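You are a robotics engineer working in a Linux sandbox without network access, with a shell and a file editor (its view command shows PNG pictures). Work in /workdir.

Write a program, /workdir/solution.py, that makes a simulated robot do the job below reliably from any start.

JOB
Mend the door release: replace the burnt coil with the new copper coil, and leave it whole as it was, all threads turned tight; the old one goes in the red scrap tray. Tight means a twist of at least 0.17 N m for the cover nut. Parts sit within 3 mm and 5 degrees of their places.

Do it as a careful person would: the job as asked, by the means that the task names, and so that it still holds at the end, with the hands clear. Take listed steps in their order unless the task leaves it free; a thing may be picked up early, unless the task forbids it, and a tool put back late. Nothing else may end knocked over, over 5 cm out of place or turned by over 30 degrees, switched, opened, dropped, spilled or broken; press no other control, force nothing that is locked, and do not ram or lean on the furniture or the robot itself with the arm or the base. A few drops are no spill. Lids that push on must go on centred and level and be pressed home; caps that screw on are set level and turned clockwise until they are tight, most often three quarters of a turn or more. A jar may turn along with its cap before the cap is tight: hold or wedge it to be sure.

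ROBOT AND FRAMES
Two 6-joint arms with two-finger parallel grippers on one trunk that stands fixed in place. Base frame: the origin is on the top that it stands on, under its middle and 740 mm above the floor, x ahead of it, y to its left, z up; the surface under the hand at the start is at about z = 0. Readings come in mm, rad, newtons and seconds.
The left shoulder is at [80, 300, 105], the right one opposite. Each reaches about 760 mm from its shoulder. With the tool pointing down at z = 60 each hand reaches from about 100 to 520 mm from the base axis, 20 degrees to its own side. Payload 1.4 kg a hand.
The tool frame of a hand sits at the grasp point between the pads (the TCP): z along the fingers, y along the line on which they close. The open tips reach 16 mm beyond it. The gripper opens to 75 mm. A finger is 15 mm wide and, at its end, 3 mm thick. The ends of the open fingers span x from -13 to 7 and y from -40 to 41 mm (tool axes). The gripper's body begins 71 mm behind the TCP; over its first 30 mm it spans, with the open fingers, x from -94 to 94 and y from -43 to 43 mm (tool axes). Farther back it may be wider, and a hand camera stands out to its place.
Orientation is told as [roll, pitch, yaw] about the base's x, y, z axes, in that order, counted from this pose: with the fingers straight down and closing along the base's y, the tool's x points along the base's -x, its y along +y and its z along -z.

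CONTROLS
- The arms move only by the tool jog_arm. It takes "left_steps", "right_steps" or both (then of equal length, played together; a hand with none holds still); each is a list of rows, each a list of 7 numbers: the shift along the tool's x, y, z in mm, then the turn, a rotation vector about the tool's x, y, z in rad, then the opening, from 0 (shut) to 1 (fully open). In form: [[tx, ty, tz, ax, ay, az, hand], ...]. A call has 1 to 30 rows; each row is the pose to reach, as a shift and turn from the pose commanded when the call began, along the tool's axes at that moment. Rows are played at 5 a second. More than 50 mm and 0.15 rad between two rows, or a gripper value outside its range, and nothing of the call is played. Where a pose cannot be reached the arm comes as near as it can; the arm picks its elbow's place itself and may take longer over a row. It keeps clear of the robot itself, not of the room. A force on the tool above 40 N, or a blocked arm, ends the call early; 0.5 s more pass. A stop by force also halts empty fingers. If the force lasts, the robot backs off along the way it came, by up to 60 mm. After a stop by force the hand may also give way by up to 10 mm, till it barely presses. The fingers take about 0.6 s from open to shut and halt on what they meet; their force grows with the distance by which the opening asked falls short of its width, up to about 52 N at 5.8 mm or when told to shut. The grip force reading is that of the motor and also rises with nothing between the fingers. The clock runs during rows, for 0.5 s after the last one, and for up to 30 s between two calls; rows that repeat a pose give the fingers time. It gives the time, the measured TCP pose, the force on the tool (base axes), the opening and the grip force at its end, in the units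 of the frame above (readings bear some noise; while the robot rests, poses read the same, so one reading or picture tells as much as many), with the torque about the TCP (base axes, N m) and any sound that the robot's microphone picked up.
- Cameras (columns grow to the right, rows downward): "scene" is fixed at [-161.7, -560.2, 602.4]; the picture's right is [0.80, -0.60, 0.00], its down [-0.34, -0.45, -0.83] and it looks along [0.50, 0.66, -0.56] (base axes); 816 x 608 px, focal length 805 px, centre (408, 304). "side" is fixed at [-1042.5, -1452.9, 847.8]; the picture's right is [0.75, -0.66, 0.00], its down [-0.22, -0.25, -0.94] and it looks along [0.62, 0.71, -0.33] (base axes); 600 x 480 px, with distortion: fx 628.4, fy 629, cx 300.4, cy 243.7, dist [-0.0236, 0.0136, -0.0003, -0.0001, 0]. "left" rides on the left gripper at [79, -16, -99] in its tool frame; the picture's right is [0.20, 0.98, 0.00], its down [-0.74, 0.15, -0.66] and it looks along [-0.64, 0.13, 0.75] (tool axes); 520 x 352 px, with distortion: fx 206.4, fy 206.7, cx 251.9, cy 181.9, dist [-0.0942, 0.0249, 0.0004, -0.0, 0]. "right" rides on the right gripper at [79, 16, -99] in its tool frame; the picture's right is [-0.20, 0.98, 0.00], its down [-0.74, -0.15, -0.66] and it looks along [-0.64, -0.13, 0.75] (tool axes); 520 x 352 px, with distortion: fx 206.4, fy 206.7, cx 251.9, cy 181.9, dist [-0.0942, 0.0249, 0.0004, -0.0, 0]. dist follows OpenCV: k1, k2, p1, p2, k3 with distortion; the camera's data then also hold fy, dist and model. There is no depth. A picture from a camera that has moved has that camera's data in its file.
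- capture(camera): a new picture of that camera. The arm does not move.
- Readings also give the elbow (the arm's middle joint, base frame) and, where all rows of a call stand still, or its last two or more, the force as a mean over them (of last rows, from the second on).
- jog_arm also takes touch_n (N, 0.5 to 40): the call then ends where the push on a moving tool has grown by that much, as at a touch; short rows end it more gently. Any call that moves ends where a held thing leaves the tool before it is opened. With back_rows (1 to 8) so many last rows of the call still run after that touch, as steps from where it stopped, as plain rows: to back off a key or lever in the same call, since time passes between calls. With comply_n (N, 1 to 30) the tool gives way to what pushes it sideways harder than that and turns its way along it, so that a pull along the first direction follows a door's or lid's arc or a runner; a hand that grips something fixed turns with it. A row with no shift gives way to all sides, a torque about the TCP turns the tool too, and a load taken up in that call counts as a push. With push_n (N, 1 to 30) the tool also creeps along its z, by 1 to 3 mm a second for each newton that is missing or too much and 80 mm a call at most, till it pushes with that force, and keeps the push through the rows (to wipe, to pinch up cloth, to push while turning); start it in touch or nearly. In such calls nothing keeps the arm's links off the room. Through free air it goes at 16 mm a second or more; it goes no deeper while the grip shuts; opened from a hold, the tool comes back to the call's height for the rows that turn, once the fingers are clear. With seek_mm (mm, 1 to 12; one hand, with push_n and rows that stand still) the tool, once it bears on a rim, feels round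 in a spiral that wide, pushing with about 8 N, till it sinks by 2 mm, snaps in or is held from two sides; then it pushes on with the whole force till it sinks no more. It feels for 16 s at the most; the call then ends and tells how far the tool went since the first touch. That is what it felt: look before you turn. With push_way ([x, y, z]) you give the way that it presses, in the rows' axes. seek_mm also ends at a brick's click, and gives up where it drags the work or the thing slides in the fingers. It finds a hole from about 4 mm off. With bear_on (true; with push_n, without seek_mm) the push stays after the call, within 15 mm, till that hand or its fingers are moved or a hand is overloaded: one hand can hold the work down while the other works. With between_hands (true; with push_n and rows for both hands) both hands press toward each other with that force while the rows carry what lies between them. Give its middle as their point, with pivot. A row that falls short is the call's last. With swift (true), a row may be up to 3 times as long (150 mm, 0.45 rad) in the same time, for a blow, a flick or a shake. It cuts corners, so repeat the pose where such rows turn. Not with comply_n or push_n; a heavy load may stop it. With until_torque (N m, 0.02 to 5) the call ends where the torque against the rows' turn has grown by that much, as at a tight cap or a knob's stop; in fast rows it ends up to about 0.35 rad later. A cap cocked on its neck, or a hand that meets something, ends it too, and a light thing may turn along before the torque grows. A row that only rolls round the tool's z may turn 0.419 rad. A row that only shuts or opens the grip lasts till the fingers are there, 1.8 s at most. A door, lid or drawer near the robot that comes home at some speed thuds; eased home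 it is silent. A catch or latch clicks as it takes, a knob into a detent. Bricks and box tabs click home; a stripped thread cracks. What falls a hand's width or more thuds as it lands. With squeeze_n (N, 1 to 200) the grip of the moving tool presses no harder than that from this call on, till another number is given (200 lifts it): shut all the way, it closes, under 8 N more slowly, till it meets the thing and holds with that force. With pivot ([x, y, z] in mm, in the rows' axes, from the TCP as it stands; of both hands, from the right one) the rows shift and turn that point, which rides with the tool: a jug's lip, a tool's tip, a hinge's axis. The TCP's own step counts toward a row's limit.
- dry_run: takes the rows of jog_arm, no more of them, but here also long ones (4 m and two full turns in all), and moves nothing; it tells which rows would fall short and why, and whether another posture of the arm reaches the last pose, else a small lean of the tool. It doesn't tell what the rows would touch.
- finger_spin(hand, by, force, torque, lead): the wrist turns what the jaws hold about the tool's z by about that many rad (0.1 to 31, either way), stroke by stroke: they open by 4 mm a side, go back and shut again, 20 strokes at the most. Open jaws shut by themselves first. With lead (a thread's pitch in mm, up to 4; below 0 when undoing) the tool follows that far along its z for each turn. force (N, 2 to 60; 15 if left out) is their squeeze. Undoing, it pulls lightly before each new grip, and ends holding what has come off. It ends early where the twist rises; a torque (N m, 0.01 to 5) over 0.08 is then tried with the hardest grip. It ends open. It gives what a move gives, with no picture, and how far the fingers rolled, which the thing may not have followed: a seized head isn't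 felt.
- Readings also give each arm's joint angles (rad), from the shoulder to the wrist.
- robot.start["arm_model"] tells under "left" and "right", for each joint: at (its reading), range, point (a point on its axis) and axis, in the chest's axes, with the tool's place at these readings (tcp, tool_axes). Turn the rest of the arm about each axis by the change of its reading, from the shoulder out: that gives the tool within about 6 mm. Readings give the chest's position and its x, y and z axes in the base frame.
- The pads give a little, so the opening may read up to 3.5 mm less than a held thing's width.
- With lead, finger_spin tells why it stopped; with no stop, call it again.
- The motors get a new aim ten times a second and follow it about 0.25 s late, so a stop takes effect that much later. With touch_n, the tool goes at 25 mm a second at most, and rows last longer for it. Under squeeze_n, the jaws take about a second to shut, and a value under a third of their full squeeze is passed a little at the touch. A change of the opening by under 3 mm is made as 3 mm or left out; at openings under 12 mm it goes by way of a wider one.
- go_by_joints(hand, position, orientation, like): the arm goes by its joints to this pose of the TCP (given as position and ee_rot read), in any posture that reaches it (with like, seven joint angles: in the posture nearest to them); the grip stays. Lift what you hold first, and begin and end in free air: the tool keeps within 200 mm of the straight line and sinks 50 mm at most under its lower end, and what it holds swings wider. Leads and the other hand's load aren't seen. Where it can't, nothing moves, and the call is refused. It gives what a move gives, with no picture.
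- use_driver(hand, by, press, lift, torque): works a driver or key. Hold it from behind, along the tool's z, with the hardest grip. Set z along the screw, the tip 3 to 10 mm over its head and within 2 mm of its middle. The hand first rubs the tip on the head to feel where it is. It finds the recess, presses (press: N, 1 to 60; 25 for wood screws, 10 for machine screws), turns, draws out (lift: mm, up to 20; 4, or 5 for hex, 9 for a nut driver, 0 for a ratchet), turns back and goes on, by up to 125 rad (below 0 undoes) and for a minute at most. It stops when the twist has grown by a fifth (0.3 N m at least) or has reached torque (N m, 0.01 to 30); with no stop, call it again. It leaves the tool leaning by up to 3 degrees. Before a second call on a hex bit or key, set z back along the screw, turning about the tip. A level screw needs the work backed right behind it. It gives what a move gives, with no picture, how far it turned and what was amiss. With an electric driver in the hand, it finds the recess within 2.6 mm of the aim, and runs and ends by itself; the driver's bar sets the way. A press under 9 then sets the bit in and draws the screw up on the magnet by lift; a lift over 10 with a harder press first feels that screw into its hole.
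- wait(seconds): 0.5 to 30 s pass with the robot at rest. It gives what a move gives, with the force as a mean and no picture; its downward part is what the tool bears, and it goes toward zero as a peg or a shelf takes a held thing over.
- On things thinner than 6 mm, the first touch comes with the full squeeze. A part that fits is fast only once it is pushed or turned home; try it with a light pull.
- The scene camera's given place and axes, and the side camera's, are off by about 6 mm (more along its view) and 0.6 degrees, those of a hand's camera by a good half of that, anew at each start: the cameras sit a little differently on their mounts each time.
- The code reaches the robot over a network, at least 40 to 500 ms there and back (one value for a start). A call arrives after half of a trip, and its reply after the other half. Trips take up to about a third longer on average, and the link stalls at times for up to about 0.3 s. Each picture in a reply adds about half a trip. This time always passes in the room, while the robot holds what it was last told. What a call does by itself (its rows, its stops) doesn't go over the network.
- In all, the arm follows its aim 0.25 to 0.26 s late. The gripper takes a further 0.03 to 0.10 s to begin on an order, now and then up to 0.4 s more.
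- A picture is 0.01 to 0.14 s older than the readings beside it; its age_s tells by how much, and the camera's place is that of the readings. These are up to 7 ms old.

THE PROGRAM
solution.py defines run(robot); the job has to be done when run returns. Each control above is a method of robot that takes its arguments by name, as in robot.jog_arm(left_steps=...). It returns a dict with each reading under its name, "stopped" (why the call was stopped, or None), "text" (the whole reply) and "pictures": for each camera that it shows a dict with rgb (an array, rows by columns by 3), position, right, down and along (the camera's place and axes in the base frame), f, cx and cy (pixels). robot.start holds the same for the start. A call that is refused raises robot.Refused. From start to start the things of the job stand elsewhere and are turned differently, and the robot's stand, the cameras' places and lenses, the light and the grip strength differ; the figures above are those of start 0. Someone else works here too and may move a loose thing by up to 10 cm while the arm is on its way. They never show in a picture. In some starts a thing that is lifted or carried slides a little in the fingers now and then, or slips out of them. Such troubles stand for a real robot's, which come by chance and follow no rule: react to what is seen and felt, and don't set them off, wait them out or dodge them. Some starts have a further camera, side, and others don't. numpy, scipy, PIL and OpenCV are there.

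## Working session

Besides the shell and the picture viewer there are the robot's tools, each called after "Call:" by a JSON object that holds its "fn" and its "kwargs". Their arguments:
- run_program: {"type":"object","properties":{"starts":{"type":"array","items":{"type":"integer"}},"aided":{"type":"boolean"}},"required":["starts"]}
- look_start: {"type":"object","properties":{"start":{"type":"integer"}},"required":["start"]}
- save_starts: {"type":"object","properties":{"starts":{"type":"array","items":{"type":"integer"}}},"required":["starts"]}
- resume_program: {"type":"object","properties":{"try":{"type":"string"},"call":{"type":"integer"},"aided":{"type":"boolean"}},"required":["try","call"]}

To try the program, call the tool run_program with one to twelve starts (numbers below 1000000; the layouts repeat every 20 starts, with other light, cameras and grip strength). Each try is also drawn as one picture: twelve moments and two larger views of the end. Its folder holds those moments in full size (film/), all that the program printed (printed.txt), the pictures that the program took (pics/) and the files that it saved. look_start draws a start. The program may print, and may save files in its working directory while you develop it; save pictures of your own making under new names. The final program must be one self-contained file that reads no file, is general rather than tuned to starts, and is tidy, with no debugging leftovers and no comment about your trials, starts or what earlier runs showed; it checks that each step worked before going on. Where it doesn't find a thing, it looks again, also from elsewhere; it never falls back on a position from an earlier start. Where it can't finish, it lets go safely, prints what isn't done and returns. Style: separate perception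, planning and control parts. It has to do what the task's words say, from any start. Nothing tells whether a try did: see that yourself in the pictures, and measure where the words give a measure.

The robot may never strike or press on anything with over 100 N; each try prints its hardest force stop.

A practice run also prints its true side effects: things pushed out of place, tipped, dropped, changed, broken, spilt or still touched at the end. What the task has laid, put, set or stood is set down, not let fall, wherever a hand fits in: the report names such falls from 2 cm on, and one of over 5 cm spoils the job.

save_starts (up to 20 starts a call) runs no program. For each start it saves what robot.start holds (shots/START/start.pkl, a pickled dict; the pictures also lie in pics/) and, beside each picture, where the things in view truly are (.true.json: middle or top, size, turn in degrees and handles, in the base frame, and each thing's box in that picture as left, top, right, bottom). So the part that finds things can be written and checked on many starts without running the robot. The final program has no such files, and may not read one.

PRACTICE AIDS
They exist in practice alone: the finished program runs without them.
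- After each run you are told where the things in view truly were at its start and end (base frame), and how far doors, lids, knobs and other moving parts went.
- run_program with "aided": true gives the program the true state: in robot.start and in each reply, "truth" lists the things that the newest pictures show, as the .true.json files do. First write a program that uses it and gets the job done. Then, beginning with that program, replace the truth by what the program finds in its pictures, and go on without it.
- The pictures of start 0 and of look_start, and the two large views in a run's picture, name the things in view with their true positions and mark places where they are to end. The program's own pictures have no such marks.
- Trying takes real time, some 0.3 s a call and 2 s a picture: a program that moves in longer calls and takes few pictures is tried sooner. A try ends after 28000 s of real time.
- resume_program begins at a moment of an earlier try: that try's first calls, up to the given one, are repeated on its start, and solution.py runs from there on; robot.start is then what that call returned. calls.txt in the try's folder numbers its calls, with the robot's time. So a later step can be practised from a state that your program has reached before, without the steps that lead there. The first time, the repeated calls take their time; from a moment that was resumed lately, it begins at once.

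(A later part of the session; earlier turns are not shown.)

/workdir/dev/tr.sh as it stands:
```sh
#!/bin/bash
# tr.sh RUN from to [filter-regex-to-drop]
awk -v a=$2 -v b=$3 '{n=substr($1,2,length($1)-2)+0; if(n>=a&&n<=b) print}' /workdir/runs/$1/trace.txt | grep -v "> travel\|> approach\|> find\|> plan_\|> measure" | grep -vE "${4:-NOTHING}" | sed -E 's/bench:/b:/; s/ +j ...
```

Call:
{"fn": "run_program", "kwargs": {"starts": [421,422,432,427,436,423,425,429,433,434,438,439]}}

```text
start 421: the program ran to its end; ended at 1414 s after 522 calls; force stops 0; side effects: none; picture: runs/042_start421/film.png
truly, at the start (base frame, mm): copper coil middle [306.0, 328.0, 22.0], turned 24.0 degrees; release cover middle [235.0, 60.0, 41.0], turned -90.0 degrees; cover nut middle [235.0, 92.0, 70.0], turned -90.0 degrees; cover nut middle [235.0, 28.0, 70.0], turned -90.0 degrees; red scrap tray top [255.0, -215.0, 12.0], turned -90.0 degrees; yellow duster middle [517.0, -372.0, 21.0], its own corners [[602.0, -328.0, 1.0], [563.0, -416.0, 1.0], [567.0, -401.0, 3.0], [461.0, -282.0, 1.0]], 22% lying open; red scrap tray middle [255.0, -215.0, 22.0], turned -90.0 degrees; release leaflet middle [502.0, 103.0, 133.0], turned -90.0 degrees; orange t-shirt middle [517.0, 483.0, 44.0], its own corners (two of the hem, then the upper outer ends) [[423.0, 475.0, 4.0], [527.0, 502.0, 2.0], [436.0, 354.0, 12.0], [448.0, 542.0, 1.0]], the middle of its top edge [627.0, 451.0, 4.0], 12% lying open; repair board middle [255.0, 50.0, 8.0], turned -90.0 degrees; release body middle [235.0, 30.0, 40.0], turned -90.0 degrees
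truly, at the end (base frame, mm): copper coil middle [236.0, 60.0, 34.0], turned -90.0 degrees; release cover middle [236.0, 60.0, 41.0], turned -90.0 degrees; cover nut middle [235.0, 92.0, 70.0], turned 7.0 degrees; cover nut middle [235.0, 28.0, 70.0], turned 13.0 degrees; burnt coil middle [254.0, -215.0, 26.0], turned -180.0 degrees; red scrap tray top [255.0, -215.0, 12.0], turned -90.0 degrees; red scrap tray middle [255.0, -215.0, 22.0], turned -90.0 degrees; yellow duster middle [517.0, -372.0, 21.0], its own corners [[602.0, -328.0, 1.0], [563.0, -416.0, 1.0], [567.0, -401.0, 3.0], [461.0, -282.0, 1.0]], 22% lying open; repair board middle [255.0, 50.0, 8.0], turned -90.0 degrees; orange t-shirt middle [517.0, 483.0, 44.0], its own corners (two of the hem, then the upper outer ends) [[423.0, 475.0, 4.0], [527.0, 502.0, 2.0], [436.0, 354.0, 12.0], [448.0, 542.0, 1.0]], the middle of its top edge [627.0, 451.0, 4.0], 12% lying open; release leaflet middle [502.0, 103.0, 133.0], turned -90.0 degrees; release body middle [235.0, 30.0, 40.0], turned -90.0 degrees
Done: find the release from the left.
Done: find the release from the right.
Done: find the scrap tray.
Done: find the new coil.
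Done: take a cover nut off.
Done: take a cover nut off.
Done: take the cover off.
Done: take the retainer bar off.
Done: put the burnt coil in the scrap tray.
Done: fit the new coil.
Done: fit the retainer bar.
Done: fit the cover.
Done: screw a cover nut on tight.
Done: screw a cover nut on tight.
Done: see that the burnt coil is still in the tray.

start 422: the program ran to its end; ended at 1246 s after 512 calls; force stops 0; side effects: none; picture: runs/042_start422/film.png
truly, at the start (base frame, mm): copper coil middle [276.0, 381.0, 22.0], turned 120.0 degrees; release cover middle [235.0, 110.0, 41.0], turned -90.0 degrees; cover nut middle [235.0, 142.0, 70.0], turned -90.0 degrees; cover nut middle [235.0, 78.0, 70.0], turned -90.0 degrees; red scrap tray top [255.0, -165.0, 12.0], turned -90.0 degrees; yellow duster middle [517.0, -322.0, 21.0], its own corners [[602.0, -278.0, 1.0], [563.0, -366.0, 1.0], [567.0, -351.0, 3.0], [461.0, -232.0, 1.0]], 22% lying open; red scrap tray middle [255.0, -165.0, 22.0], turned -90.0 degrees; release leaflet middle [525.0, 67.0, 133.0], turned -88.0 degrees; repair board middle [255.0, 100.0, 8.0], turned -90.0 degrees; orange t-shirt middle [517.0, 533.0, 44.0], its own corners (two of the hem, then the upper outer ends) [[423.0, 525.0, 4.0], [527.0, 552.0, 2.0], [436.0, 404.0, 12.0], [448.0, 592.0, 1.0]], the middle of its top edge [627.0, 501.0, 4.0], 12% lying open; release body middle [235.0, 80.0, 40.0], turned -90.0 degrees
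truly, at the end (base frame, mm): copper coil middle [235.0, 110.0, 34.0], turned 90.0 degrees; release cover middle [234.0, 110.0, 41.0], turned -90.0 degrees; cover nut middle [235.0, 142.0, 70.0], turned -116.0 degrees; cover nut middle [235.0, 78.0, 70.0], turned 97.0 degrees; burnt coil middle [256.0, -165.0, 26.0], turned 180.0 degrees; red scrap tray top [255.0, -165.0, 12.0], turned -90.0 degrees; red scrap tray middle [255.0, -165.0, 22.0], turned -90.0 degrees; repair board middle [255.0, 100.0, 8.0], turned -90.0 degrees; yellow duster middle [517.0, -322.0, 21.0], its own corners [[602.0, -278.0, 1.0], [563.0, -366.0, 1.0], [567.0, -351.0, 3.0], [461.0, -232.0, 1.0]], 22% lying open; release body middle [235.0, 80.0, 40.0], turned -90.0 degrees; orange t-shirt middle [517.0, 533.0, 44.0], its own corners (two of the hem, then the upper outer ends) [[423.0, 525.0, 4.0], [527.0, 552.0, 2.0], [436.0, 404.0, 12.0], [448.0, 592.0, 1.0]], the middle of its top edge [627.0, 501.0, 4.0], 12% lying open; release leaflet middle [525.0, 67.0, 133.0], turned -88.0 degrees
Done: find the release from the left.
Done: find the release from the right.
Done: find the scrap tray.
Done: find the new coil.
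Done: take a cover nut off.
Done: take a cover nut off.
Done: take the cover off.
Done: take the retainer bar off.
Done: put the burnt coil in the scrap tray.
Done: fit the new coil.
Done: fit the retainer bar.
Done: fit the cover.
Done: screw a cover nut on tight.
Done: screw a cover nut on tight.
Done: see that the burnt coil is still in the tray.

start 432: the program ran to its end; ended at 1321 s after 527 calls; force stops 0; side effects: none; picture: runs/042_start432/film.png
truly, at the start (base frame, mm): copper coil middle [258.0, 182.0, 22.0], turned -66.0 degrees; release cover middle [235.0, -90.0, 41.0], turned -90.0 degrees; cover nut middle [235.0, -58.0, 70.0], turned -90.0 degrees; cover nut middle [235.0, -122.0, 70.0], turned -90.0 degrees; red scrap tray top [255.0, -365.0, 12.0], turned -90.0 degrees; orange t-shirt middle [516.0, 333.0, 43.0], its own corners (two of the hem, then the upper outer ends) [[423.0, 325.0, 3.0], [527.0, 352.0, 2.0], [437.0, 204.0, 12.0], [448.0, 392.0, 1.0]], the middle of its top edge [627.0, 301.0, 4.0], 12% lying open; red scrap tray middle [255.0, -365.0, 22.0], turned -90.0 degrees; release leaflet middle [523.0, -86.0, 133.0], turned -89.0 degrees; release body middle [235.0, -120.0, 40.0], turned -90.0 degrees; repair board middle [255.0, -100.0, 8.0], turned -90.0 degrees; yellow duster middle [517.0, -522.0, 21.0], its own corners [[602.0, -478.0, 1.0], [563.0, -566.0, 1.0], [567.0, -551.0, 3.0], [461.0, -432.0, 1.0]], 22% lying open
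truly, at the end (base frame, mm): copper coil middle [234.0, -90.0, 34.0], turned -91.0 degrees; coil retainer middle [235.0, -91.0, 53.0], turned -90.0 degrees; release cover middle [234.0, -91.0, 41.0], turned -90.0 degrees; cover nut middle [235.0, -58.0, 70.0], turned 152.0 degrees; cover nut middle [235.0, -122.0, 70.0], turned 98.0 degrees; burnt coil middle [254.0, -366.0, 26.0], turned 180.0 degrees; red scrap tray top [255.0, -365.0, 12.0], turned -90.0 degrees; red scrap tray middle [255.0, -365.0, 22.0], turned -90.0 degrees; release body middle [235.0, -120.0, 40.0], turned -90.0 degrees; orange t-shirt middle [516.0, 333.0, 43.0], its own corners (two of the hem, then the upper outer ends) [[423.0, 325.0, 3.0], [527.0, 352.0, 2.0], [437.0, 204.0, 12.0], [448.0, 392.0, 1.0]], the middle of its top edge [627.0, 301.0, 4.0], 12% lying open; repair board middle [255.0, -100.0, 8.0], turned -90.0 degrees; yellow duster middle [517.0, -522.0, 21.0], its own corners [[602.0, -478.0, 1.0], [563.0, -566.0, 1.0], [567.0, -551.0, 3.0], [461.0, -432.0, 1.0]], 22% lying open; release leaflet middle [523.0, -86.0, 133.0], turned -89.0 degrees
Done: find the release from the left.
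Done: find the release from the right.
Done: find the scrap tray.
Done: find the new coil.
Done: take a cover nut off.
Done: take a cover nut off.
Done: take the cover off.
Done: take the retainer bar off.
Done: put the burnt coil in the scrap tray.
Trying again: the new coil is not where it was.
Done: fit the new coil.
Done: fit the retainer bar.
Done: fit the cover.
Done: screw a cover nut on tight.
Done: screw a cover nut on tight.
Done: see that the burnt coil is still in the tray.

start 427: the program ran to its end; ended at 1431 s after 510 calls; force stops 0; side effects: none; picture: runs/042_start427/film.png
truly, at the start (base frame, mm): copper coil middle [264.0, 230.0, 22.0], turned -136.0 degrees; release cover middle [285.0, -40.0, 41.0], turned -90.0 degrees; cover nut middle [285.0, -8.0, 70.0], turned -90.0 degrees; cover nut middle [285.0, -72.0, 70.0], turned -90.0 degrees; red scrap tray top [305.0, -315.0, 12.0], turned -90.0 degrees; red scrap tray middle [305.0, -315.0, 22.0], turned -90.0 degrees; orange t-shirt middle [567.0, 383.0, 44.0], its own corners (two of the hem, then the upper outer ends) [[473.0, 375.0, 4.0], [577.0, 402.0, 2.0], [486.0, 254.0, 12.0], [498.0, 442.0, 1.0]], the middle of its top edge [677.0, 351.0, 4.0], 12% lying open; release body middle [285.0, -70.0, 40.0], turned -90.0 degrees; yellow duster middle [567.0, -472.0, 21.0], its own corners [[652.0, -428.0, 1.0], [613.0, -516.0, 1.0], [617.0, -501.0, 3.0], [511.0, -382.0, 1.0]], 22% lying open; repair board middle [305.0, -50.0, 8.0], turned -90.0 degrees; release leaflet middle [577.0, -14.0, 133.0], turned -90.0 degrees
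truly, at the end (base frame, mm): copper coil middle [285.0, -40.0, 34.0], turned 90.0 degrees; coil retainer middle [285.0, -40.0, 53.0], turned -90.0 degrees; release cover middle [284.0, -40.0, 41.0], turned -90.0 degrees; cover nut middle [285.0, -8.0, 70.0], turned -48.0 degrees; cover nut middle [285.0, -72.0, 70.0], turned -35.0 degrees; burnt coil middle [304.0, -315.0, 26.0], turned -180.0 degrees; red scrap tray top [305.0, -315.0, 12.0], turned -90.0 degrees; red scrap tray middle [305.0, -315.0, 22.0], turned -90.0 degrees; release body middle [285.0, -70.0, 40.0], turned -90.0 degrees; orange t-shirt middle [567.0, 383.0, 44.0], its own corners (two of the hem, then the upper outer ends) [[473.0, 375.0, 4.0], [577.0, 402.0, 2.0], [486.0, 254.0, 12.0], [498.0, 442.0, 1.0]], the middle of its top edge [677.0, 351.0, 4.0], 12% lying open; repair board middle [305.0, -50.0, 8.0], turned -90.0 degrees; yellow duster middle [567.0, -472.0, 21.0], its own corners [[652.0, -428.0, 1.0], [613.0, -516.0, 1.0], [617.0, -501.0, 3.0], [511.0, -382.0, 1.0]], 22% lying open; release leaflet middle [577.0, -14.0, 133.0], turned -90.0 degrees
Done: find the release from the left.
Done: find the release from the right.
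Done: find the scrap tray.
Done: find the new coil.
Done: take a cover nut off.
Done: take a cover nut off.
Done: take the cover off.
Done: take the retainer bar off.
Done: put the burnt coil in the scrap tray.
Done: fit the new coil.
Done: fit the retainer bar.
Done: fit the cover.
Done: screw a cover nut on tight.
Done: screw a cover nut on tight.
Done: see that the burnt coil is still in the tray.

start 436: the program ran to its end; ended at 1409 s after 571 calls; force stops 0; side effects: none; picture: runs/042_start436/film.png
truly, at the start (base frame, mm): copper coil middle [445.0, 121.0, 22.0], turned -168.0 degrees; release cover middle [335.0, 10.0, 41.0], turned -90.0 degrees; cover nut middle [335.0, 42.0, 70.0], turned -90.0 degrees; cover nut middle [335.0, -22.0, 70.0], turned -90.0 degrees; red scrap tray top [355.0, -265.0, 12.0], turned -90.0 degrees; red scrap tray middle [355.0, -265.0, 22.0], turned -90.0 degrees; yellow duster middle [617.0, -422.0, 21.0], its own corners [[702.0, -378.0, 1.0], [663.0, -466.0, 1.0], [667.0, -451.0, 3.0], [561.0, -332.0, 1.0]], 22% lying open; orange t-shirt middle [617.0, 433.0, 44.0], its own corners (two of the hem, then the upper outer ends) [[523.0, 425.0, 4.0], [627.0, 452.0, 2.0], [536.0, 304.0, 12.0], [548.0, 492.0, 1.0]], the middle of its top edge [727.0, 401.0, 4.0], 12% lying open; release body middle [335.0, -20.0, 40.0], turned -90.0 degrees; repair board middle [355.0, 0.0, 8.0], turned -90.0 degrees; release leaflet middle [618.0, -12.0, 133.0], turned -94.0 degrees
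truly, at the end (base frame, mm): copper coil middle [336.0, 10.0, 34.0], turned 90.0 degrees; coil retainer middle [336.0, 10.0, 53.0], turned -90.0 degrees; release cover middle [336.0, 9.0, 41.0], turned -90.0 degrees; cover nut middle [335.0, 42.0, 70.0], turned 68.0 degrees; cover nut middle [335.0, -22.0, 70.0], turned 65.0 degrees; burnt coil middle [354.0, -266.0, 26.0], turned -180.0 degrees; red scrap tray top [355.0, -265.0, 12.0], turned -90.0 degrees; red scrap tray middle [355.0, -265.0, 22.0], turned -90.0 degrees; release body middle [335.0, -20.0, 40.0], turned -90.0 degrees; repair board middle [355.0, 0.0, 8.0], turned -90.0 degrees; yellow duster middle [617.0, -422.0, 21.0], its own corners [[702.0, -378.0, 1.0], [663.0, -466.0, 1.0], [667.0, -451.0, 3.0], [561.0, -332.0, 1.0]], 22% lying open; orange t-shirt middle [617.0, 433.0, 44.0], its own corners (two of the hem, then the upper outer ends) [[523.0, 425.0, 4.0], [627.0, 452.0, 2.0], [536.0, 304.0, 12.0], [548.0, 492.0, 1.0]], the middle of its top edge [727.0, 401.0, 4.0], 12% lying open
Done: find the release from the left.
Done: find the release from the right.
Done: find the scrap tray.
Done: find the new coil.
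Done: take a cover nut off.
Done: take a cover nut off.
Done: take the cover off.
Done: take the retainer bar off.
Done: put the burnt coil in the scrap tray.
Done: fit the new coil.
Done: fit the retainer bar.
Trying again: the cover is not where it was.
Done: fit the cover.
Done: screw a cover nut on tight.
Done: screw a cover nut on tight.
Done: see that the burnt coil is still in the tray.

start 423: the program ran to its end; ended at 1568 s after 561 calls; force stops 0; side effects: none; picture: runs/042_start423/film.png
truly, at the start (base frame, mm): copper coil middle [400.0, 200.0, 22.0], turned 166.0 degrees; release cover middle [285.0, 10.0, 41.0], turned -90.0 degrees; cover nut middle [285.0, 42.0, 70.0], turned -90.0 degrees; cover nut middle [285.0, -22.0, 70.0], turned -90.0 degrees; red scrap tray top [305.0, -265.0, 12.0], turned -90.0 degrees; red scrap tray middle [305.0, -265.0, 22.0], turned -90.0 degrees; yellow duster middle [567.0, -422.0, 21.0], its own corners [[652.0, -378.0, 1.0], [613.0, -466.0, 1.0], [617.0, -451.0, 3.0], [511.0, -332.0, 1.0]], 22% lying open; orange t-shirt middle [567.0, 433.0, 44.0], its own corners (two of the hem, then the upper outer ends) [[473.0, 425.0, 4.0], [577.0, 452.0, 2.0], [486.0, 304.0, 12.0], [498.0, 492.0, 1.0]], the middle of its top edge [677.0, 401.0, 4.0], 12% lying open; release body middle [285.0, -20.0, 40.0], turned -90.0 degrees; release leaflet middle [581.0, -42.0, 133.0], turned -90.0 degrees; repair board middle [305.0, 0.0, 8.0], turned -90.0 degrees
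truly, at the end (base frame, mm): copper coil middle [285.0, 10.0, 34.0], turned 89.0 degrees; release cover middle [284.0, 10.0, 41.0], turned -90.0 degrees; cover nut middle [285.0, 42.0, 70.0], turned -16.0 degrees; cover nut middle [285.0, -22.0, 70.0], turned 53.0 degrees; burnt coil middle [304.0, -266.0, 26.0], turned 180.0 degrees; red scrap tray top [305.0, -265.0, 12.0], turned -90.0 degrees; red scrap tray middle [305.0, -265.0, 22.0], turned -90.0 degrees; release body middle [285.0, -20.0, 40.0], turned -90.0 degrees; yellow duster middle [567.0, -422.0, 21.0], its own corners [[652.0, -378.0, 1.0], [613.0, -466.0, 1.0], [617.0, -451.0, 3.0], [511.0, -332.0, 1.0]], 22% lying open; orange t-shirt middle [567.0, 433.0, 44.0], its own corners (two of the hem, then the upper outer ends) [[473.0, 425.0, 4.0], [577.0, 452.0, 2.0], [486.0, 304.0, 12.0], [498.0, 492.0, 1.0]], the middle of its top edge [677.0, 401.0, 4.0], 12% lying open; repair board middle [305.0, 0.0, 8.0], turned -90.0 degrees; release leaflet middle [581.0, -42.0, 133.0], turned -90.0 degrees
Done: find the release from the left.
Done: find the release from the right.
Done: find the scrap tray.
Done: find the new coil.
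Done: take a cover nut off.
Done: take a cover nut off.
Done: take the cover off.
Done: take the retainer bar off.
Done: put the burnt coil in the scrap tray.
Done: fit the new coil.
Done: fit the retainer bar.
Done: fit the cover.
Done: screw a cover nut on tight.
Done: screw a cover nut on tight.
Done: see that the burnt coil is still in the tray.

start 425: the program ran to its end; ended at 1037 s after 433 calls; force stops 0; side effects: none; picture: runs/042_start425/film.png
truly, at the start (base frame, mm): copper coil middle [452.0, 192.0, 22.0], turned -179.0 degrees; release cover middle [335.0, 10.0, 41.0], turned -90.0 degrees; cover nut middle [335.0, 42.0, 70.0], turned -90.0 degrees; cover nut middle [335.0, -22.0, 70.0], turned -90.0 degrees; red scrap tray top [355.0, -265.0, 12.0], turned -90.0 degrees; red scrap tray middle [355.0, -265.0, 22.0], turned -90.0 degrees; orange t-shirt middle [617.0, 433.0, 44.0], its own corners (two of the hem, then the upper outer ends) [[523.0, 425.0, 4.0], [627.0, 452.0, 2.0], [536.0, 304.0, 12.0], [548.0, 492.0, 1.0]], the middle of its top edge [727.0, 401.0, 4.0], 12% lying open; yellow duster middle [617.0, -422.0, 21.0], its own corners [[702.0, -378.0, 1.0], [663.0, -466.0, 1.0], [667.0, -451.0, 3.0], [561.0, -332.0, 1.0]], 22% lying open; release body middle [335.0, -20.0, 40.0], turned -90.0 degrees; repair board middle [355.0, 0.0, 8.0], turned -90.0 degrees; release leaflet middle [626.0, 48.0, 133.0], turned -88.0 degrees
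truly, at the end (base frame, mm): copper coil middle [344.0, 28.0, 37.0], turned 87.0 degrees; coil retainer middle [344.0, 28.0, 56.0], turned -93.0 degrees; release cover middle [344.0, 28.0, 44.0], turned -93.0 degrees; cover nut middle [352.0, 145.0, 9.0], turned -153.0 degrees; cover nut middle [426.0, -4.0, 19.0], turned 60.0 degrees; burnt coil middle [346.0, -247.0, 27.0], turned 177.0 degrees; red scrap tray top [352.0, -246.0, 13.0], turned -93.0 degrees; red scrap tray middle [352.0, -246.0, 23.0], turned -93.0 degrees; release body middle [342.0, -1.0, 43.0], turned -93.0 degrees; repair board middle [363.0, 19.0, 11.0], turned -93.0 degrees; orange t-shirt middle [617.0, 433.0, 44.0], its own corners (two of the hem, then the upper outer ends) [[523.0, 425.0, 4.0], [627.0, 452.0, 2.0], [536.0, 304.0, 12.0], [548.0, 492.0, 1.0]], the middle of its top edge [727.0, 401.0, 4.0], 12% lying open; yellow duster middle [617.0, -422.0, 21.0], its own corners [[702.0, -378.0, 1.0], [663.0, -466.0, 1.0], [667.0, -451.0, 3.0], [561.0, -332.0, 1.0]], 22% lying open
Done: find the release from the left.
Done: find the release from the right.
Done: find the scrap tray.
Done: find the new coil.
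Done: take a cover nut off.
Done: take a cover nut off.
Done: take the cover off.
Done: take the retainer bar off.
Done: put the burnt coil in the scrap tray.
Done: fit the new coil.
Done: fit the retainer bar.
Done: fit the cover.
Trying again: the cover nut is not where it was.
Stopped: the cover nut is nowhere to be seen. Not done: screw a cover nut on tight; screw a cover nut on tight; see that the burnt coil is still in the tray

start 429: the program ran to its end; ended at 1434 s after 552 calls; force stops 0; side effects: none; picture: runs/042_start429/film.png
truly, at the start (base frame, mm): copper coil middle [443.0, 231.0, 22.0], turned -23.0 degrees; release cover middle [335.0, -40.0, 41.0], turned -90.0 degrees; cover nut middle [335.0, -8.0, 70.0], turned -90.0 degrees; cover nut middle [335.0, -72.0, 70.0], turned -90.0 degrees; red scrap tray top [355.0, -315.0, 12.0], turned -90.0 degrees; red scrap tray middle [355.0, -315.0, 22.0], turned -90.0 degrees; release body middle [335.0, -70.0, 40.0], turned -90.0 degrees; orange t-shirt middle [617.0, 383.0, 44.0], its own corners (two of the hem, then the upper outer ends) [[523.0, 375.0, 4.0], [627.0, 402.0, 2.0], [536.0, 254.0, 12.0], [548.0, 442.0, 1.0]], the middle of its top edge [727.0, 351.0, 4.0], 12% lying open; repair board middle [355.0, -50.0, 8.0], turned -90.0 degrees; yellow duster middle [617.0, -472.0, 21.0], its own corners [[702.0, -428.0, 1.0], [663.0, -516.0, 1.0], [667.0, -501.0, 3.0], [561.0, -382.0, 1.0]], 22% lying open; release leaflet middle [620.0, -62.0, 133.0], turned -92.0 degrees
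truly, at the end (base frame, mm): copper coil middle [335.0, -40.0, 34.0], turned -90.0 degrees; coil retainer middle [335.0, -41.0, 53.0], turned -90.0 degrees; release cover middle [335.0, -41.0, 41.0], turned -90.0 degrees; cover nut middle [335.0, -8.0, 70.0], turned -78.0 degrees; cover nut middle [335.0, -72.0, 70.0], turned -62.0 degrees; burnt coil middle [354.0, -315.0, 26.0], turned -180.0 degrees; red scrap tray top [355.0, -315.0, 12.0], turned -90.0 degrees; red scrap tray middle [355.0, -315.0, 22.0], turned -90.0 degrees; release body middle [335.0, -70.0, 40.0], turned -90.0 degrees; repair board middle [355.0, -50.0, 8.0], turned -90.0 degrees; orange t-shirt middle [617.0, 383.0, 44.0], its own corners (two of the hem, then the upper outer ends) [[523.0, 375.0, 4.0], [627.0, 402.0, 2.0], [536.0, 254.0, 12.0], [548.0, 442.0, 1.0]], the middle of its top edge [727.0, 351.0, 4.0], 12% lying open; yellow duster middle [617.0, -472.0, 21.0], its own corners [[702.0, -428.0, 1.0], [663.0, -516.0, 1.0], [667.0, -501.0, 3.0], [561.0, -382.0, 1.0]], 22% lying open; release leaflet middle [620.0, -62.0, 133.0], turned -92.0 degrees
Done: find the release from the left.
Done: find the release from the right.
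Done: find the scrap tray.
Done: find the new coil.
Done: take a cover nut off.
Done: take a cover nut off.
Done: take the cover off.
Done: take the retainer bar off.
Done: put the burnt coil in the scrap tray.
Done: fit the new coil.
Done: fit the retainer bar.
Done: fit the cover.
Done: screw a cover nut on tight.
Done: screw a cover nut on tight.
Done: see that the burnt coil is still in the tray.

start 433: the program ran to its end; ended at 1421 s after 585 calls; force stops 0; side effects: none; picture: runs/042_start433/film.png
truly, at the start (base frame, mm): copper coil middle [452.0, -12.0, 22.0], turned 99.0 degrees; release cover middle [335.0, -90.0, 41.0], turned -90.0 degrees; cover nut middle [335.0, -58.0, 70.0], turned -90.0 degrees; cover nut middle [335.0, -122.0, 70.0], turned -90.0 degrees; red scrap tray top [355.0, -365.0, 12.0], turned -90.0 degrees; red scrap tray middle [355.0, -365.0, 22.0], turned -90.0 degrees; release body middle [335.0, -120.0, 40.0], turned -90.0 degrees; repair board middle [355.0, -100.0, 8.0], turned -90.0 degrees; orange t-shirt middle [617.0, 333.0, 44.0], its own corners (two of the hem, then the upper outer ends) [[523.0, 325.0, 4.0], [627.0, 352.0, 2.0], [536.0, 204.0, 12.0], [548.0, 392.0, 1.0]], the middle of its top edge [727.0, 301.0, 4.0], 12% lying open; release leaflet middle [629.0, -100.0, 133.0], turned -90.0 degrees; yellow duster middle [617.0, -522.0, 21.0], its own corners [[702.0, -478.0, 1.0], [663.0, -566.0, 1.0], [667.0, -551.0, 3.0], [561.0, -432.0, 1.0]], 22% lying open
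truly, at the end (base frame, mm): copper coil middle [335.0, -91.0, 34.0], turned -90.0 degrees; release cover middle [335.0, -90.0, 41.0], turned -90.0 degrees; cover nut middle [334.0, -58.0, 70.0], turned 16.0 degrees; cover nut middle [334.0, -122.0, 70.0], turned -61.0 degrees; burnt coil middle [354.0, -366.0, 26.0], turned 180.0 degrees; red scrap tray top [355.0, -365.0, 12.0], turned -90.0 degrees; red scrap tray middle [355.0, -365.0, 22.0], turned -90.0 degrees; release body middle [334.0, -120.0, 40.0], turned -90.0 degrees; repair board middle [355.0, -100.0, 8.0], turned -90.0 degrees; orange t-shirt middle [617.0, 333.0, 44.0], its own corners (two of the hem, then the upper outer ends) [[523.0, 325.0, 4.0], [627.0, 352.0, 2.0], [536.0, 204.0, 12.0], [548.0, 392.0, 1.0]], the middle of its top edge [727.0, 301.0, 4.0], 12% lying open; yellow duster middle [617.0, -522.0, 21.0], its own corners [[702.0, -478.0, 1.0], [663.0, -566.0, 1.0], [667.0, -551.0, 3.0], [561.0, -432.0, 1.0]], 22% lying open; release leaflet middle [629.0, -100.0, 133.0], turned -90.0 degrees
Done: find the release from the left.
Done: find the release from the right.
Done: find the scrap tray.
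Done: find the new coil.
Done: take a cover nut off.
Done: take a cover nut off.
Done: take the cover off.
Done: take the retainer bar off.
Trying again: the burnt coil slipped out of the right hand.
Done: put the burnt coil in the scrap tray.
Done: fit the new coil.
Done: fit the retainer bar.
Done: fit the cover.
Trying again: the cover nut is not where it was.
Done: screw a cover nut on tight.
Done: screw a cover nut on tight.
Done: see that the burnt coil is still in the tray.

start 434: the program ran to its end; ended at 1617 s after 583 calls; force stops 0; side effects: none; picture: runs/042_start434/film.png
truly, at the start (base frame, mm): copper coil middle [382.0, 268.0, 22.0], turned 47.0 degrees; release cover middle [335.0, 10.0, 41.0], turned -90.0 degrees; cover nut middle [335.0, 42.0, 70.0], turned -90.0 degrees; cover nut middle [335.0, -22.0, 70.0], turned -90.0 degrees; red scrap tray top [355.0, -265.0, 12.0], turned -90.0 degrees; red scrap tray middle [355.0, -265.0, 22.0], turned -90.0 degrees; yellow duster middle [617.0, -422.0, 21.0], its own corners [[702.0, -378.0, 1.0], [663.0, -466.0, 1.0], [667.0, -451.0, 3.0], [561.0, -332.0, 1.0]], 22% lying open; orange t-shirt middle [617.0, 433.0, 44.0], its own corners (two of the hem, then the upper outer ends) [[523.0, 425.0, 4.0], [627.0, 452.0, 2.0], [536.0, 304.0, 12.0], [548.0, 492.0, 1.0]], the middle of its top edge [727.0, 401.0, 4.0], 12% lying open; release body middle [335.0, -20.0, 40.0], turned -90.0 degrees; repair board middle [355.0, 0.0, 8.0], turned -90.0 degrees; release leaflet middle [633.0, 21.0, 133.0], turned -90.0 degrees
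truly, at the end (base frame, mm): copper coil middle [335.0, 10.0, 34.0], turned -90.0 degrees; release cover middle [334.0, 10.0, 41.0], turned -90.0 degrees; cover nut middle [335.0, 42.0, 70.0], turned 44.0 degrees; cover nut middle [335.0, -22.0, 70.0], turned 36.0 degrees; burnt coil middle [353.0, -265.0, 26.0], turned -180.0 degrees; red scrap tray top [355.0, -265.0, 12.0], turned -90.0 degrees; red scrap tray middle [355.0, -265.0, 22.0], turned -90.0 degrees; release body middle [335.0, -20.0, 40.0], turned -90.0 degrees; repair board middle [355.0, 0.0, 8.0], turned -90.0 degrees; yellow duster middle [617.0, -422.0, 21.0], its own corners [[702.0, -378.0, 1.0], [663.0, -466.0, 1.0], [667.0, -451.0, 3.0], [561.0, -332.0, 1.0]], 22% lying open; orange t-shirt middle [617.0, 433.0, 44.0], its own corners (two of the hem, then the upper outer ends) [[523.0, 425.0, 4.0], [627.0, 452.0, 2.0], [536.0, 304.0, 12.0], [548.0, 492.0, 1.0]], the middle of its top edge [727.0, 401.0, 4.0], 12% lying open
Done: find the release from the left.
Done: find the release from the right.
Done: find the scrap tray.
Done: find the new coil.
Done: take a cover nut off.
Done: take a cover nut off.
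Done: take the cover off.
Done: take the retainer bar off.
Done: put the burnt coil in the scrap tray.
Trying again: the new coil has slid in the fingers.
Done: fit the new coil.
Done: fit the retainer bar.
Done: fit the cover.
Done: screw a cover nut on tight.
Done: screw a cover nut on tight.
Done: see that the burnt coil is still in the tray.

start 438: the program ran to its end; ended at 1328 s after 564 calls; force stops 0; side effects: none; picture: runs/042_start438/film.png
truly, at the start (base frame, mm): copper coil middle [253.0, 291.0, 22.0], turned -177.0 degrees; release cover middle [285.0, 60.0, 41.0], turned -90.0 degrees; cover nut middle [285.0, 92.0, 70.0], turned -90.0 degrees; cover nut middle [285.0, 28.0, 70.0], turned -90.0 degrees; red scrap tray top [305.0, -215.0, 12.0], turned -90.0 degrees; red scrap tray middle [305.0, -215.0, 22.0], turned -90.0 degrees; yellow duster middle [567.0, -372.0, 21.0], its own corners [[652.0, -328.0, 1.0], [613.0, -416.0, 1.0], [617.0, -401.0, 3.0], [511.0, -282.0, 1.0]], 22% lying open; orange t-shirt middle [567.0, 483.0, 44.0], its own corners (two of the hem, then the upper outer ends) [[473.0, 475.0, 4.0], [577.0, 502.0, 2.0], [486.0, 354.0, 12.0], [498.0, 542.0, 1.0]], the middle of its top edge [677.0, 451.0, 4.0], 12% lying open; release leaflet middle [575.0, 73.0, 133.0], turned -92.0 degrees; repair board middle [305.0, 50.0, 8.0], turned -90.0 degrees; release body middle [285.0, 30.0, 40.0], turned -90.0 degrees
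truly, at the end (base frame, mm): copper coil middle [284.0, 60.0, 34.0], turned 90.0 degrees; release cover middle [284.0, 61.0, 41.0], turned -90.0 degrees; cover nut middle [284.0, 93.0, 70.0], turned 103.0 degrees; cover nut middle [284.0, 29.0, 70.0], turned 21.0 degrees; burnt coil middle [304.0, -215.0, 26.0], turned -179.0 degrees; red scrap tray top [305.0, -215.0, 12.0], turned -90.0 degrees; red scrap tray middle [305.0, -215.0, 22.0], turned -90.0 degrees; yellow duster middle [567.0, -372.0, 21.0], its own corners [[652.0, -328.0, 1.0], [613.0, -416.0, 1.0], [617.0, -401.0, 3.0], [511.0, -282.0, 1.0]], 22% lying open; repair board middle [305.0, 50.0, 8.0], turned -90.0 degrees; release body middle [284.0, 31.0, 40.0], turned -90.0 degrees; orange t-shirt middle [567.0, 483.0, 44.0], its own corners (two of the hem, then the upper outer ends) [[473.0, 475.0, 4.0], [577.0, 502.0, 2.0], [486.0, 354.0, 12.0], [498.0, 542.0, 1.0]], the middle of its top edge [677.0, 451.0, 4.0], 12% lying open; release leaflet middle [575.0, 73.0, 133.0], turned -92.0 degrees
Done: find the release from the left.
Done: find the release from the right.
Done: find the scrap tray.
Done: find the new coil.
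Done: take a cover nut off.
Done: take a cover nut off.
Done: take the cover off.
Done: take the retainer bar off.
Done: put the burnt coil in the scrap tray.
Trying again: the new coil is not where it was.
Done: fit the new coil.
Done: fit the retainer bar.
Done: fit the cover.
Done: screw a cover nut on tight.
Done: screw a cover nut on tight.
Done: see that the burnt coil is still in the tray.

start 439: the program ran to its end; ended at 1379 s after 546 calls; force stops 0; side effects: none; picture: runs/042_start439/film.png
truly, at the start (base frame, mm): copper coil middle [327.0, 312.0, 22.0], turned -102.0 degrees; release cover middle [335.0, 10.0, 41.0], turned -90.0 degrees; cover nut middle [335.0, 42.0, 70.0], turned -90.0 degrees; cover nut middle [335.0, -22.0, 70.0], turned -90.0 degrees; red scrap tray top [355.0, -265.0, 12.0], turned -90.0 degrees; red scrap tray middle [355.0, -265.0, 22.0], turned -90.0 degrees; orange t-shirt middle [617.0, 433.0, 44.0], its own corners (two of the hem, then the upper outer ends) [[523.0, 425.0, 4.0], [627.0, 452.0, 2.0], [536.0, 304.0, 12.0], [548.0, 492.0, 1.0]], the middle of its top edge [727.0, 401.0, 4.0], 12% lying open; yellow duster middle [617.0, -422.0, 21.0], its own corners [[702.0, -378.0, 1.0], [663.0, -466.0, 1.0], [667.0, -451.0, 3.0], [561.0, -332.0, 1.0]], 22% lying open; release body middle [335.0, -20.0, 40.0], turned -90.0 degrees; repair board middle [355.0, 0.0, 8.0], turned -90.0 degrees; release leaflet middle [622.0, -23.0, 133.0], turned -88.0 degrees; controller kit board middle [570.0, 155.0, -186.0], turned -90.0 degrees; stub aerial middle [645.0, -145.0, -154.0], turned -90.0 degrees; brown postal box lid flap middle [651.0, -415.0, -193.0], turned to 0.0 degrees (shut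 90.0, open 0.0)
truly, at the end (base frame, mm): copper coil middle [336.0, 10.0, 34.0], turned 90.0 degrees; coil retainer middle [335.0, 10.0, 53.0], turned -90.0 degrees; release cover middle [335.0, 10.0, 41.0], turned -90.0 degrees; cover nut middle [335.0, 42.0, 70.0], turned 60.0 degrees; cover nut middle [335.0, -22.0, 70.0], turned -46.0 degrees; burnt coil middle [355.0, -265.0, 26.0], turned 180.0 degrees; red scrap tray top [355.0, -265.0, 12.0], turned -90.0 degrees; red scrap tray middle [355.0, -265.0, 22.0], turned -90.0 degrees; release body middle [335.0, -20.0, 40.0], turned -90.0 degrees; repair board middle [355.0, 0.0, 8.0], turned -90.0 degrees; yellow duster middle [617.0, -422.0, 21.0], its own corners [[702.0, -378.0, 1.0], [663.0, -466.0, 1.0], [667.0, -451.0, 3.0], [561.0, -332.0, 1.0]], 22% lying open; orange t-shirt middle [617.0, 433.0, 44.0], its own corners (two of the hem, then the upper outer ends) [[523.0, 425.0, 4.0], [627.0, 452.0, 2.0], [536.0, 304.0, 12.0], [548.0, 492.0, 1.0]], the middle of its top edge [727.0, 401.0, 4.0], 12% lying open
truly, parts that move: brown postal box lid flap turns from 90 (shut) to 0 (open) degrees: 0 at the start, 0 to 0 on the way, 0 at the end
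Done: find the release from the left.
Done: find the release from the right.
Done: find the scrap tray.
Done: find the new coil.
Done: take a cover nut off.
Done: take a cover nut off.
Done: take the cover off.
Done: take the retainer bar off.
Done: put the burnt coil in the scrap tray.
Done: fit the new coil.
Trying again: the retainer bar is not where it was.
Done: fit the retainer bar.
Done: fit the cover.
Done: screw a cover nut on tight.
Done: screw a cover nut on tight.
Done: see that the burnt coil is still in the tray.
```

View /workdir/runs/042_start425/film.png

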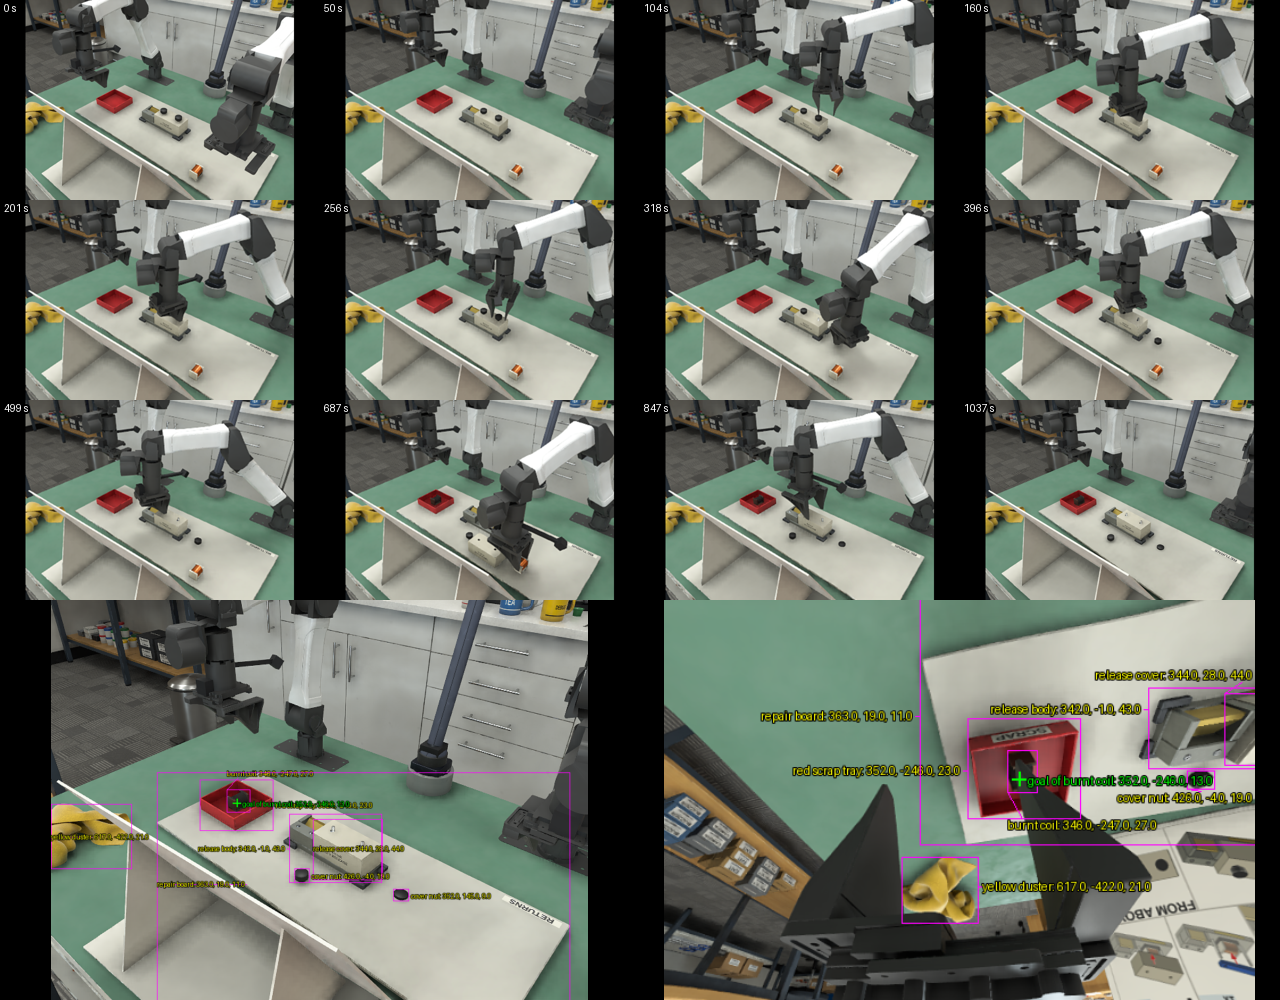

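```bash
cd /workdir && ls runs/042_start425 && cat runs/042_start425/printed.txt && ls runs/042_start425/pics | wc -l && cat dev/ts.sh && tail -n 150 runs/042_start425/calls.txt | cut -c1-200
```

```text
calls.txt
film
film.png
pics
printed.txt
solution.py
Done: find the release from the left.
Done: find the release from the right.
Done: find the scrap tray.
Done: find the new coil.
Done: take a cover nut off.
Done: take a cover nut off.
Done: take the cover off.
Done: take the retainer bar off.
Done: put the burnt coil in the scrap tray.
Done: fit the new coil.
Done: fit the retainer bar.
Done: fit the cover.
Trying again: the cover nut is not where it was.
Stopped: the cover nut is nowhere to be seen. Not done: screw a cover nut on tight; screw a cover nut on tight; see that the burnt coil is still in the tray
284
#!/bin/bash
F="run \(|> settle|> press|< measure|< .*RAISED.*XXXX|> recover|(left|right) [0-9]+  w [0-9.]+ F.*Mz -?[0-9.]+ $"; S='s/ (nutA|nutB|cover|bar|tray|coil|burnt):[0-9.]+\/[0-9]+( |$)/ /g; s/ (nutA|nutB|cover|bar|tray|coil|burnt):[0-9.]+\/[0-9]+( |$)/ /g; s/jump \([^)]*\)//'
W=400 /workdir/dev/tr.sh $1 $2 $3 "$F|${4:-NOTHING}" | sed -E "$S" | cut -c1-${C:-190}
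284 699.6 s jog_arm
285 699.7 s capture
286 700.7 s go_by_joints
287 703.1 s jog_arm
288 703.2 s capture
289 705.8 s jog_arm
290 705.8 s capture
291 708.2 s jog_arm
292 710.2 s jog_arm
293 710.4 s capture
294 712.7 s jog_arm
295 712.8 s capture
296 714.2 s jog_arm
297 716.2 s jog_arm
298 716.3 s capture
299 718.2 s jog_arm
300 720.4 s jog_arm
301 720.5 s capture
302 722.6 s jog_arm
303 722.6 s capture
304 723.6 s go_by_joints
305 726.0 s jog_arm
306 726.1 s capture
307 728.7 s jog_arm
308 728.8 s capture
309 731.4 s jog_arm
310 731.5 s capture
311 734.3 s jog_arm
312 734.4 s capture
313 736.8 s jog_arm
314 738.9 s jog_arm
315 739.0 s capture
316 743.6 s jog_arm
317 743.7 s capture
318 744.8 s go_by_joints
319 747.8 s jog_arm
320 747.9 s capture
321 750.5 s jog_arm
322 750.6 s capture
323 752.7 s jog_arm
324 752.8 s capture
325 754.7 s jog_arm
326 754.8 s capture
327 756.7 s jog_arm
328 758.9 s jog_arm
329 759.0 s capture
330 761.7 s jog_arm
331 761.8 s capture
332 762.9 s go_by_joints
333 765.5 s jog_arm
334 765.5 s capture
335 768.2 s jog_arm
336 768.3 s capture
337 770.7 s jog_arm
338 772.7 s jog_arm
339 772.8 s capture
340 775.7 s jog_arm
341 775.8 s capture
342 776.9 s go_by_joints
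343 779.1 s jog_arm
344 779.2 s capture
345 781.9 s jog_arm
346 782.0 s capture
347 784.1 s jog_arm
348 784.1 s capture
349 787.0 s jog_arm
350 787.3 s capture
351 789.2 s jog_arm
352 791.2 s jog_arm
353 791.3 s capture
354 794.4 s jog_arm
355 794.5 s capture
356 795.8 s go_by_joints
357 798.5 s jog_arm
358 798.5 s capture
359 801.5 s jog_arm
360 801.6 s capture
361 804.6 s jog_arm
362 806.6 s jog_arm
363 806.7 s capture
364 810.3 s jog_arm
365 810.4 s capture
366 811.5 s go_by_joints
367 813.9 s jog_arm
368 814.0 s capture
369 816.7 s jog_arm
370 816.8 s capture
371 819.5 s jog_arm
372 819.6 s capture
373 822.3 s jog_arm
374 822.4 s capture
375 825.1 s jog_arm
376 825.2 s capture
377 827.9 s jog_arm
378 828.0 s capture
379 830.7 s jog_arm
380 830.8 s capture
381 833.7 s jog_arm
382 833.8 s capture
383 840.3 s jog_arm
384 840.4 s capture
385 842.5 s jog_arm
386 842.6 s capture
387 844.5 s jog_arm
388 847.1 s jog_arm
389 847.2 s capture
390 851.7 s jog_arm
391 851.8 s capture
392 854.2 s jog_arm
393 856.6 s jog_arm
394 856.7 s capture
395 868.2 s jog_arm
396 868.3 s capture
397 873.8 s jog_arm
398 873.9 s capture
399 882.6 s jog_arm
400 882.7 s capture
401 891.0 s jog_arm
402 891.1 s capture
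403 896.5 s jog_arm
404 896.6 s capture
405 905.3 s jog_arm
406 905.4 s capture
407 913.1 s jog_arm
408 913.2 s capture
409 918.7 s jog_arm
410 918.8 s capture
411 927.5 s jog_arm
412 927.6 s capture
413 943.5 s jog_arm
414 943.6 s capture
415 949.2 s jog_arm
416 949.4 s capture
417 958.9 s jog_arm
418 959.0 s capture
419 970.4 s jog_arm
420 970.5 s capture
421 975.1 s jog_arm
422 975.2 s capture
423 984.1 s jog_arm
424 987.1 s jog_arm
425 987.2 s capture
426 1000.6 s jog_arm
427 1000.7 s capture
428 1013.4 s jog_arm
429 1013.5 s capture
430 1018.9 s jog_arm
431 1019.0 s capture
432 1033.5 s jog_arm
433 1036.9 s jog_arm
```

```bash
cd /workdir && cat dev/tr.sh; cat dev/inc.sh; ls runs/042_start425/pics | head -20; ls runs/042_start425/film; ls dev | tr '\n' ' '
```

```text
#!/bin/bash
# tr.sh RUN from to [filter-regex-to-drop]
awk -v a=$2 -v b=$3 '{n=substr($1,2,length($1)-2)+0; if(n>=a&&n<=b) print}' /workdir/runs/$1/trace.txt | grep -v "> travel\|> approach\|> find\|> plan_\|> measure" | grep -vE "${4:-NOTHING}" | sed -E 's/bench:/b:/; s/ +jog_arm//; s/ +track (left|right)//; s/; the commanded pose is now the measured one//; s/ t [0-9.]+ w/ w/; s/ [0-9.]+s$//' | cut -c1-${W:-210}
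#!/bin/bash
# inc.sh RUNPREFIX : list incidents
for r in /workdir/runs/$1*; do echo "== $(basename $r): $(grep CHECKPOINT $r/trace.txt | awk '{printf "%s@%s ",$4,$6}')"; grep -E "RAISED|LOOK FAILED|REFUSED|Traceback" $r/trace.txt | awk '{if($1!=p)print; p=$1}' | cut -c1-110; done
000_left.json
000_left.png
000_right.json
000_right.png
000_scene.json
000_scene.png
000_side.json
000_side.png
004_left.json
004_left.png
007_left.json
007_left.png
010_left.json
010_left.png
014_right.json
014_right.png
017_right.json
017_right.png
020_right.json
020_right.png
00_0s.png
01_50s.png
02_104s.png
03_160s.png
04_201s.png
05_256s.png
06_318s.png
07_396s.png
08_499s.png
09_687s.png
10_847s.png
11_1037s.png
D.pkl D2.pkl D3.pkl F.pkl __pycache__ a.png armdev.py b.png ba.py c.png core.py core024.py core026.py core027.py core029.py core031.py core032.py core034.py core037.py dev2.py dims.pkl dims.py dry.pkl ed.py ends.py inc.sh ins.py kin.py kin1.pkl loc.py mk.py model.py mont.py pp.py prs.py raw.py reach.py sheet.py sheet0.png sheet1.png show.py sink.py solution_keep.py solution_near.py solution_torque.py solution_wrap.py src_024 src_026 src_027 src_029 src_031 src_034 src_037 t1.py t10.py t11.py t12.py t13.py t14.py t15.py t16.py t2.py t3.py t30.py t4.py t40.py t41.py t42.py t43.py t44.py t45.py t46.py t5.py t50.py t51.py t52.py t53.py t54.py t55.py t56.py t57.py t58.py t59.py t6.py t60.py t61.py t7.py t70.py t71.py t8.py t80.py t9.py tr.sh trk.py ts.sh tt.py vis.py wrap.py 
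```

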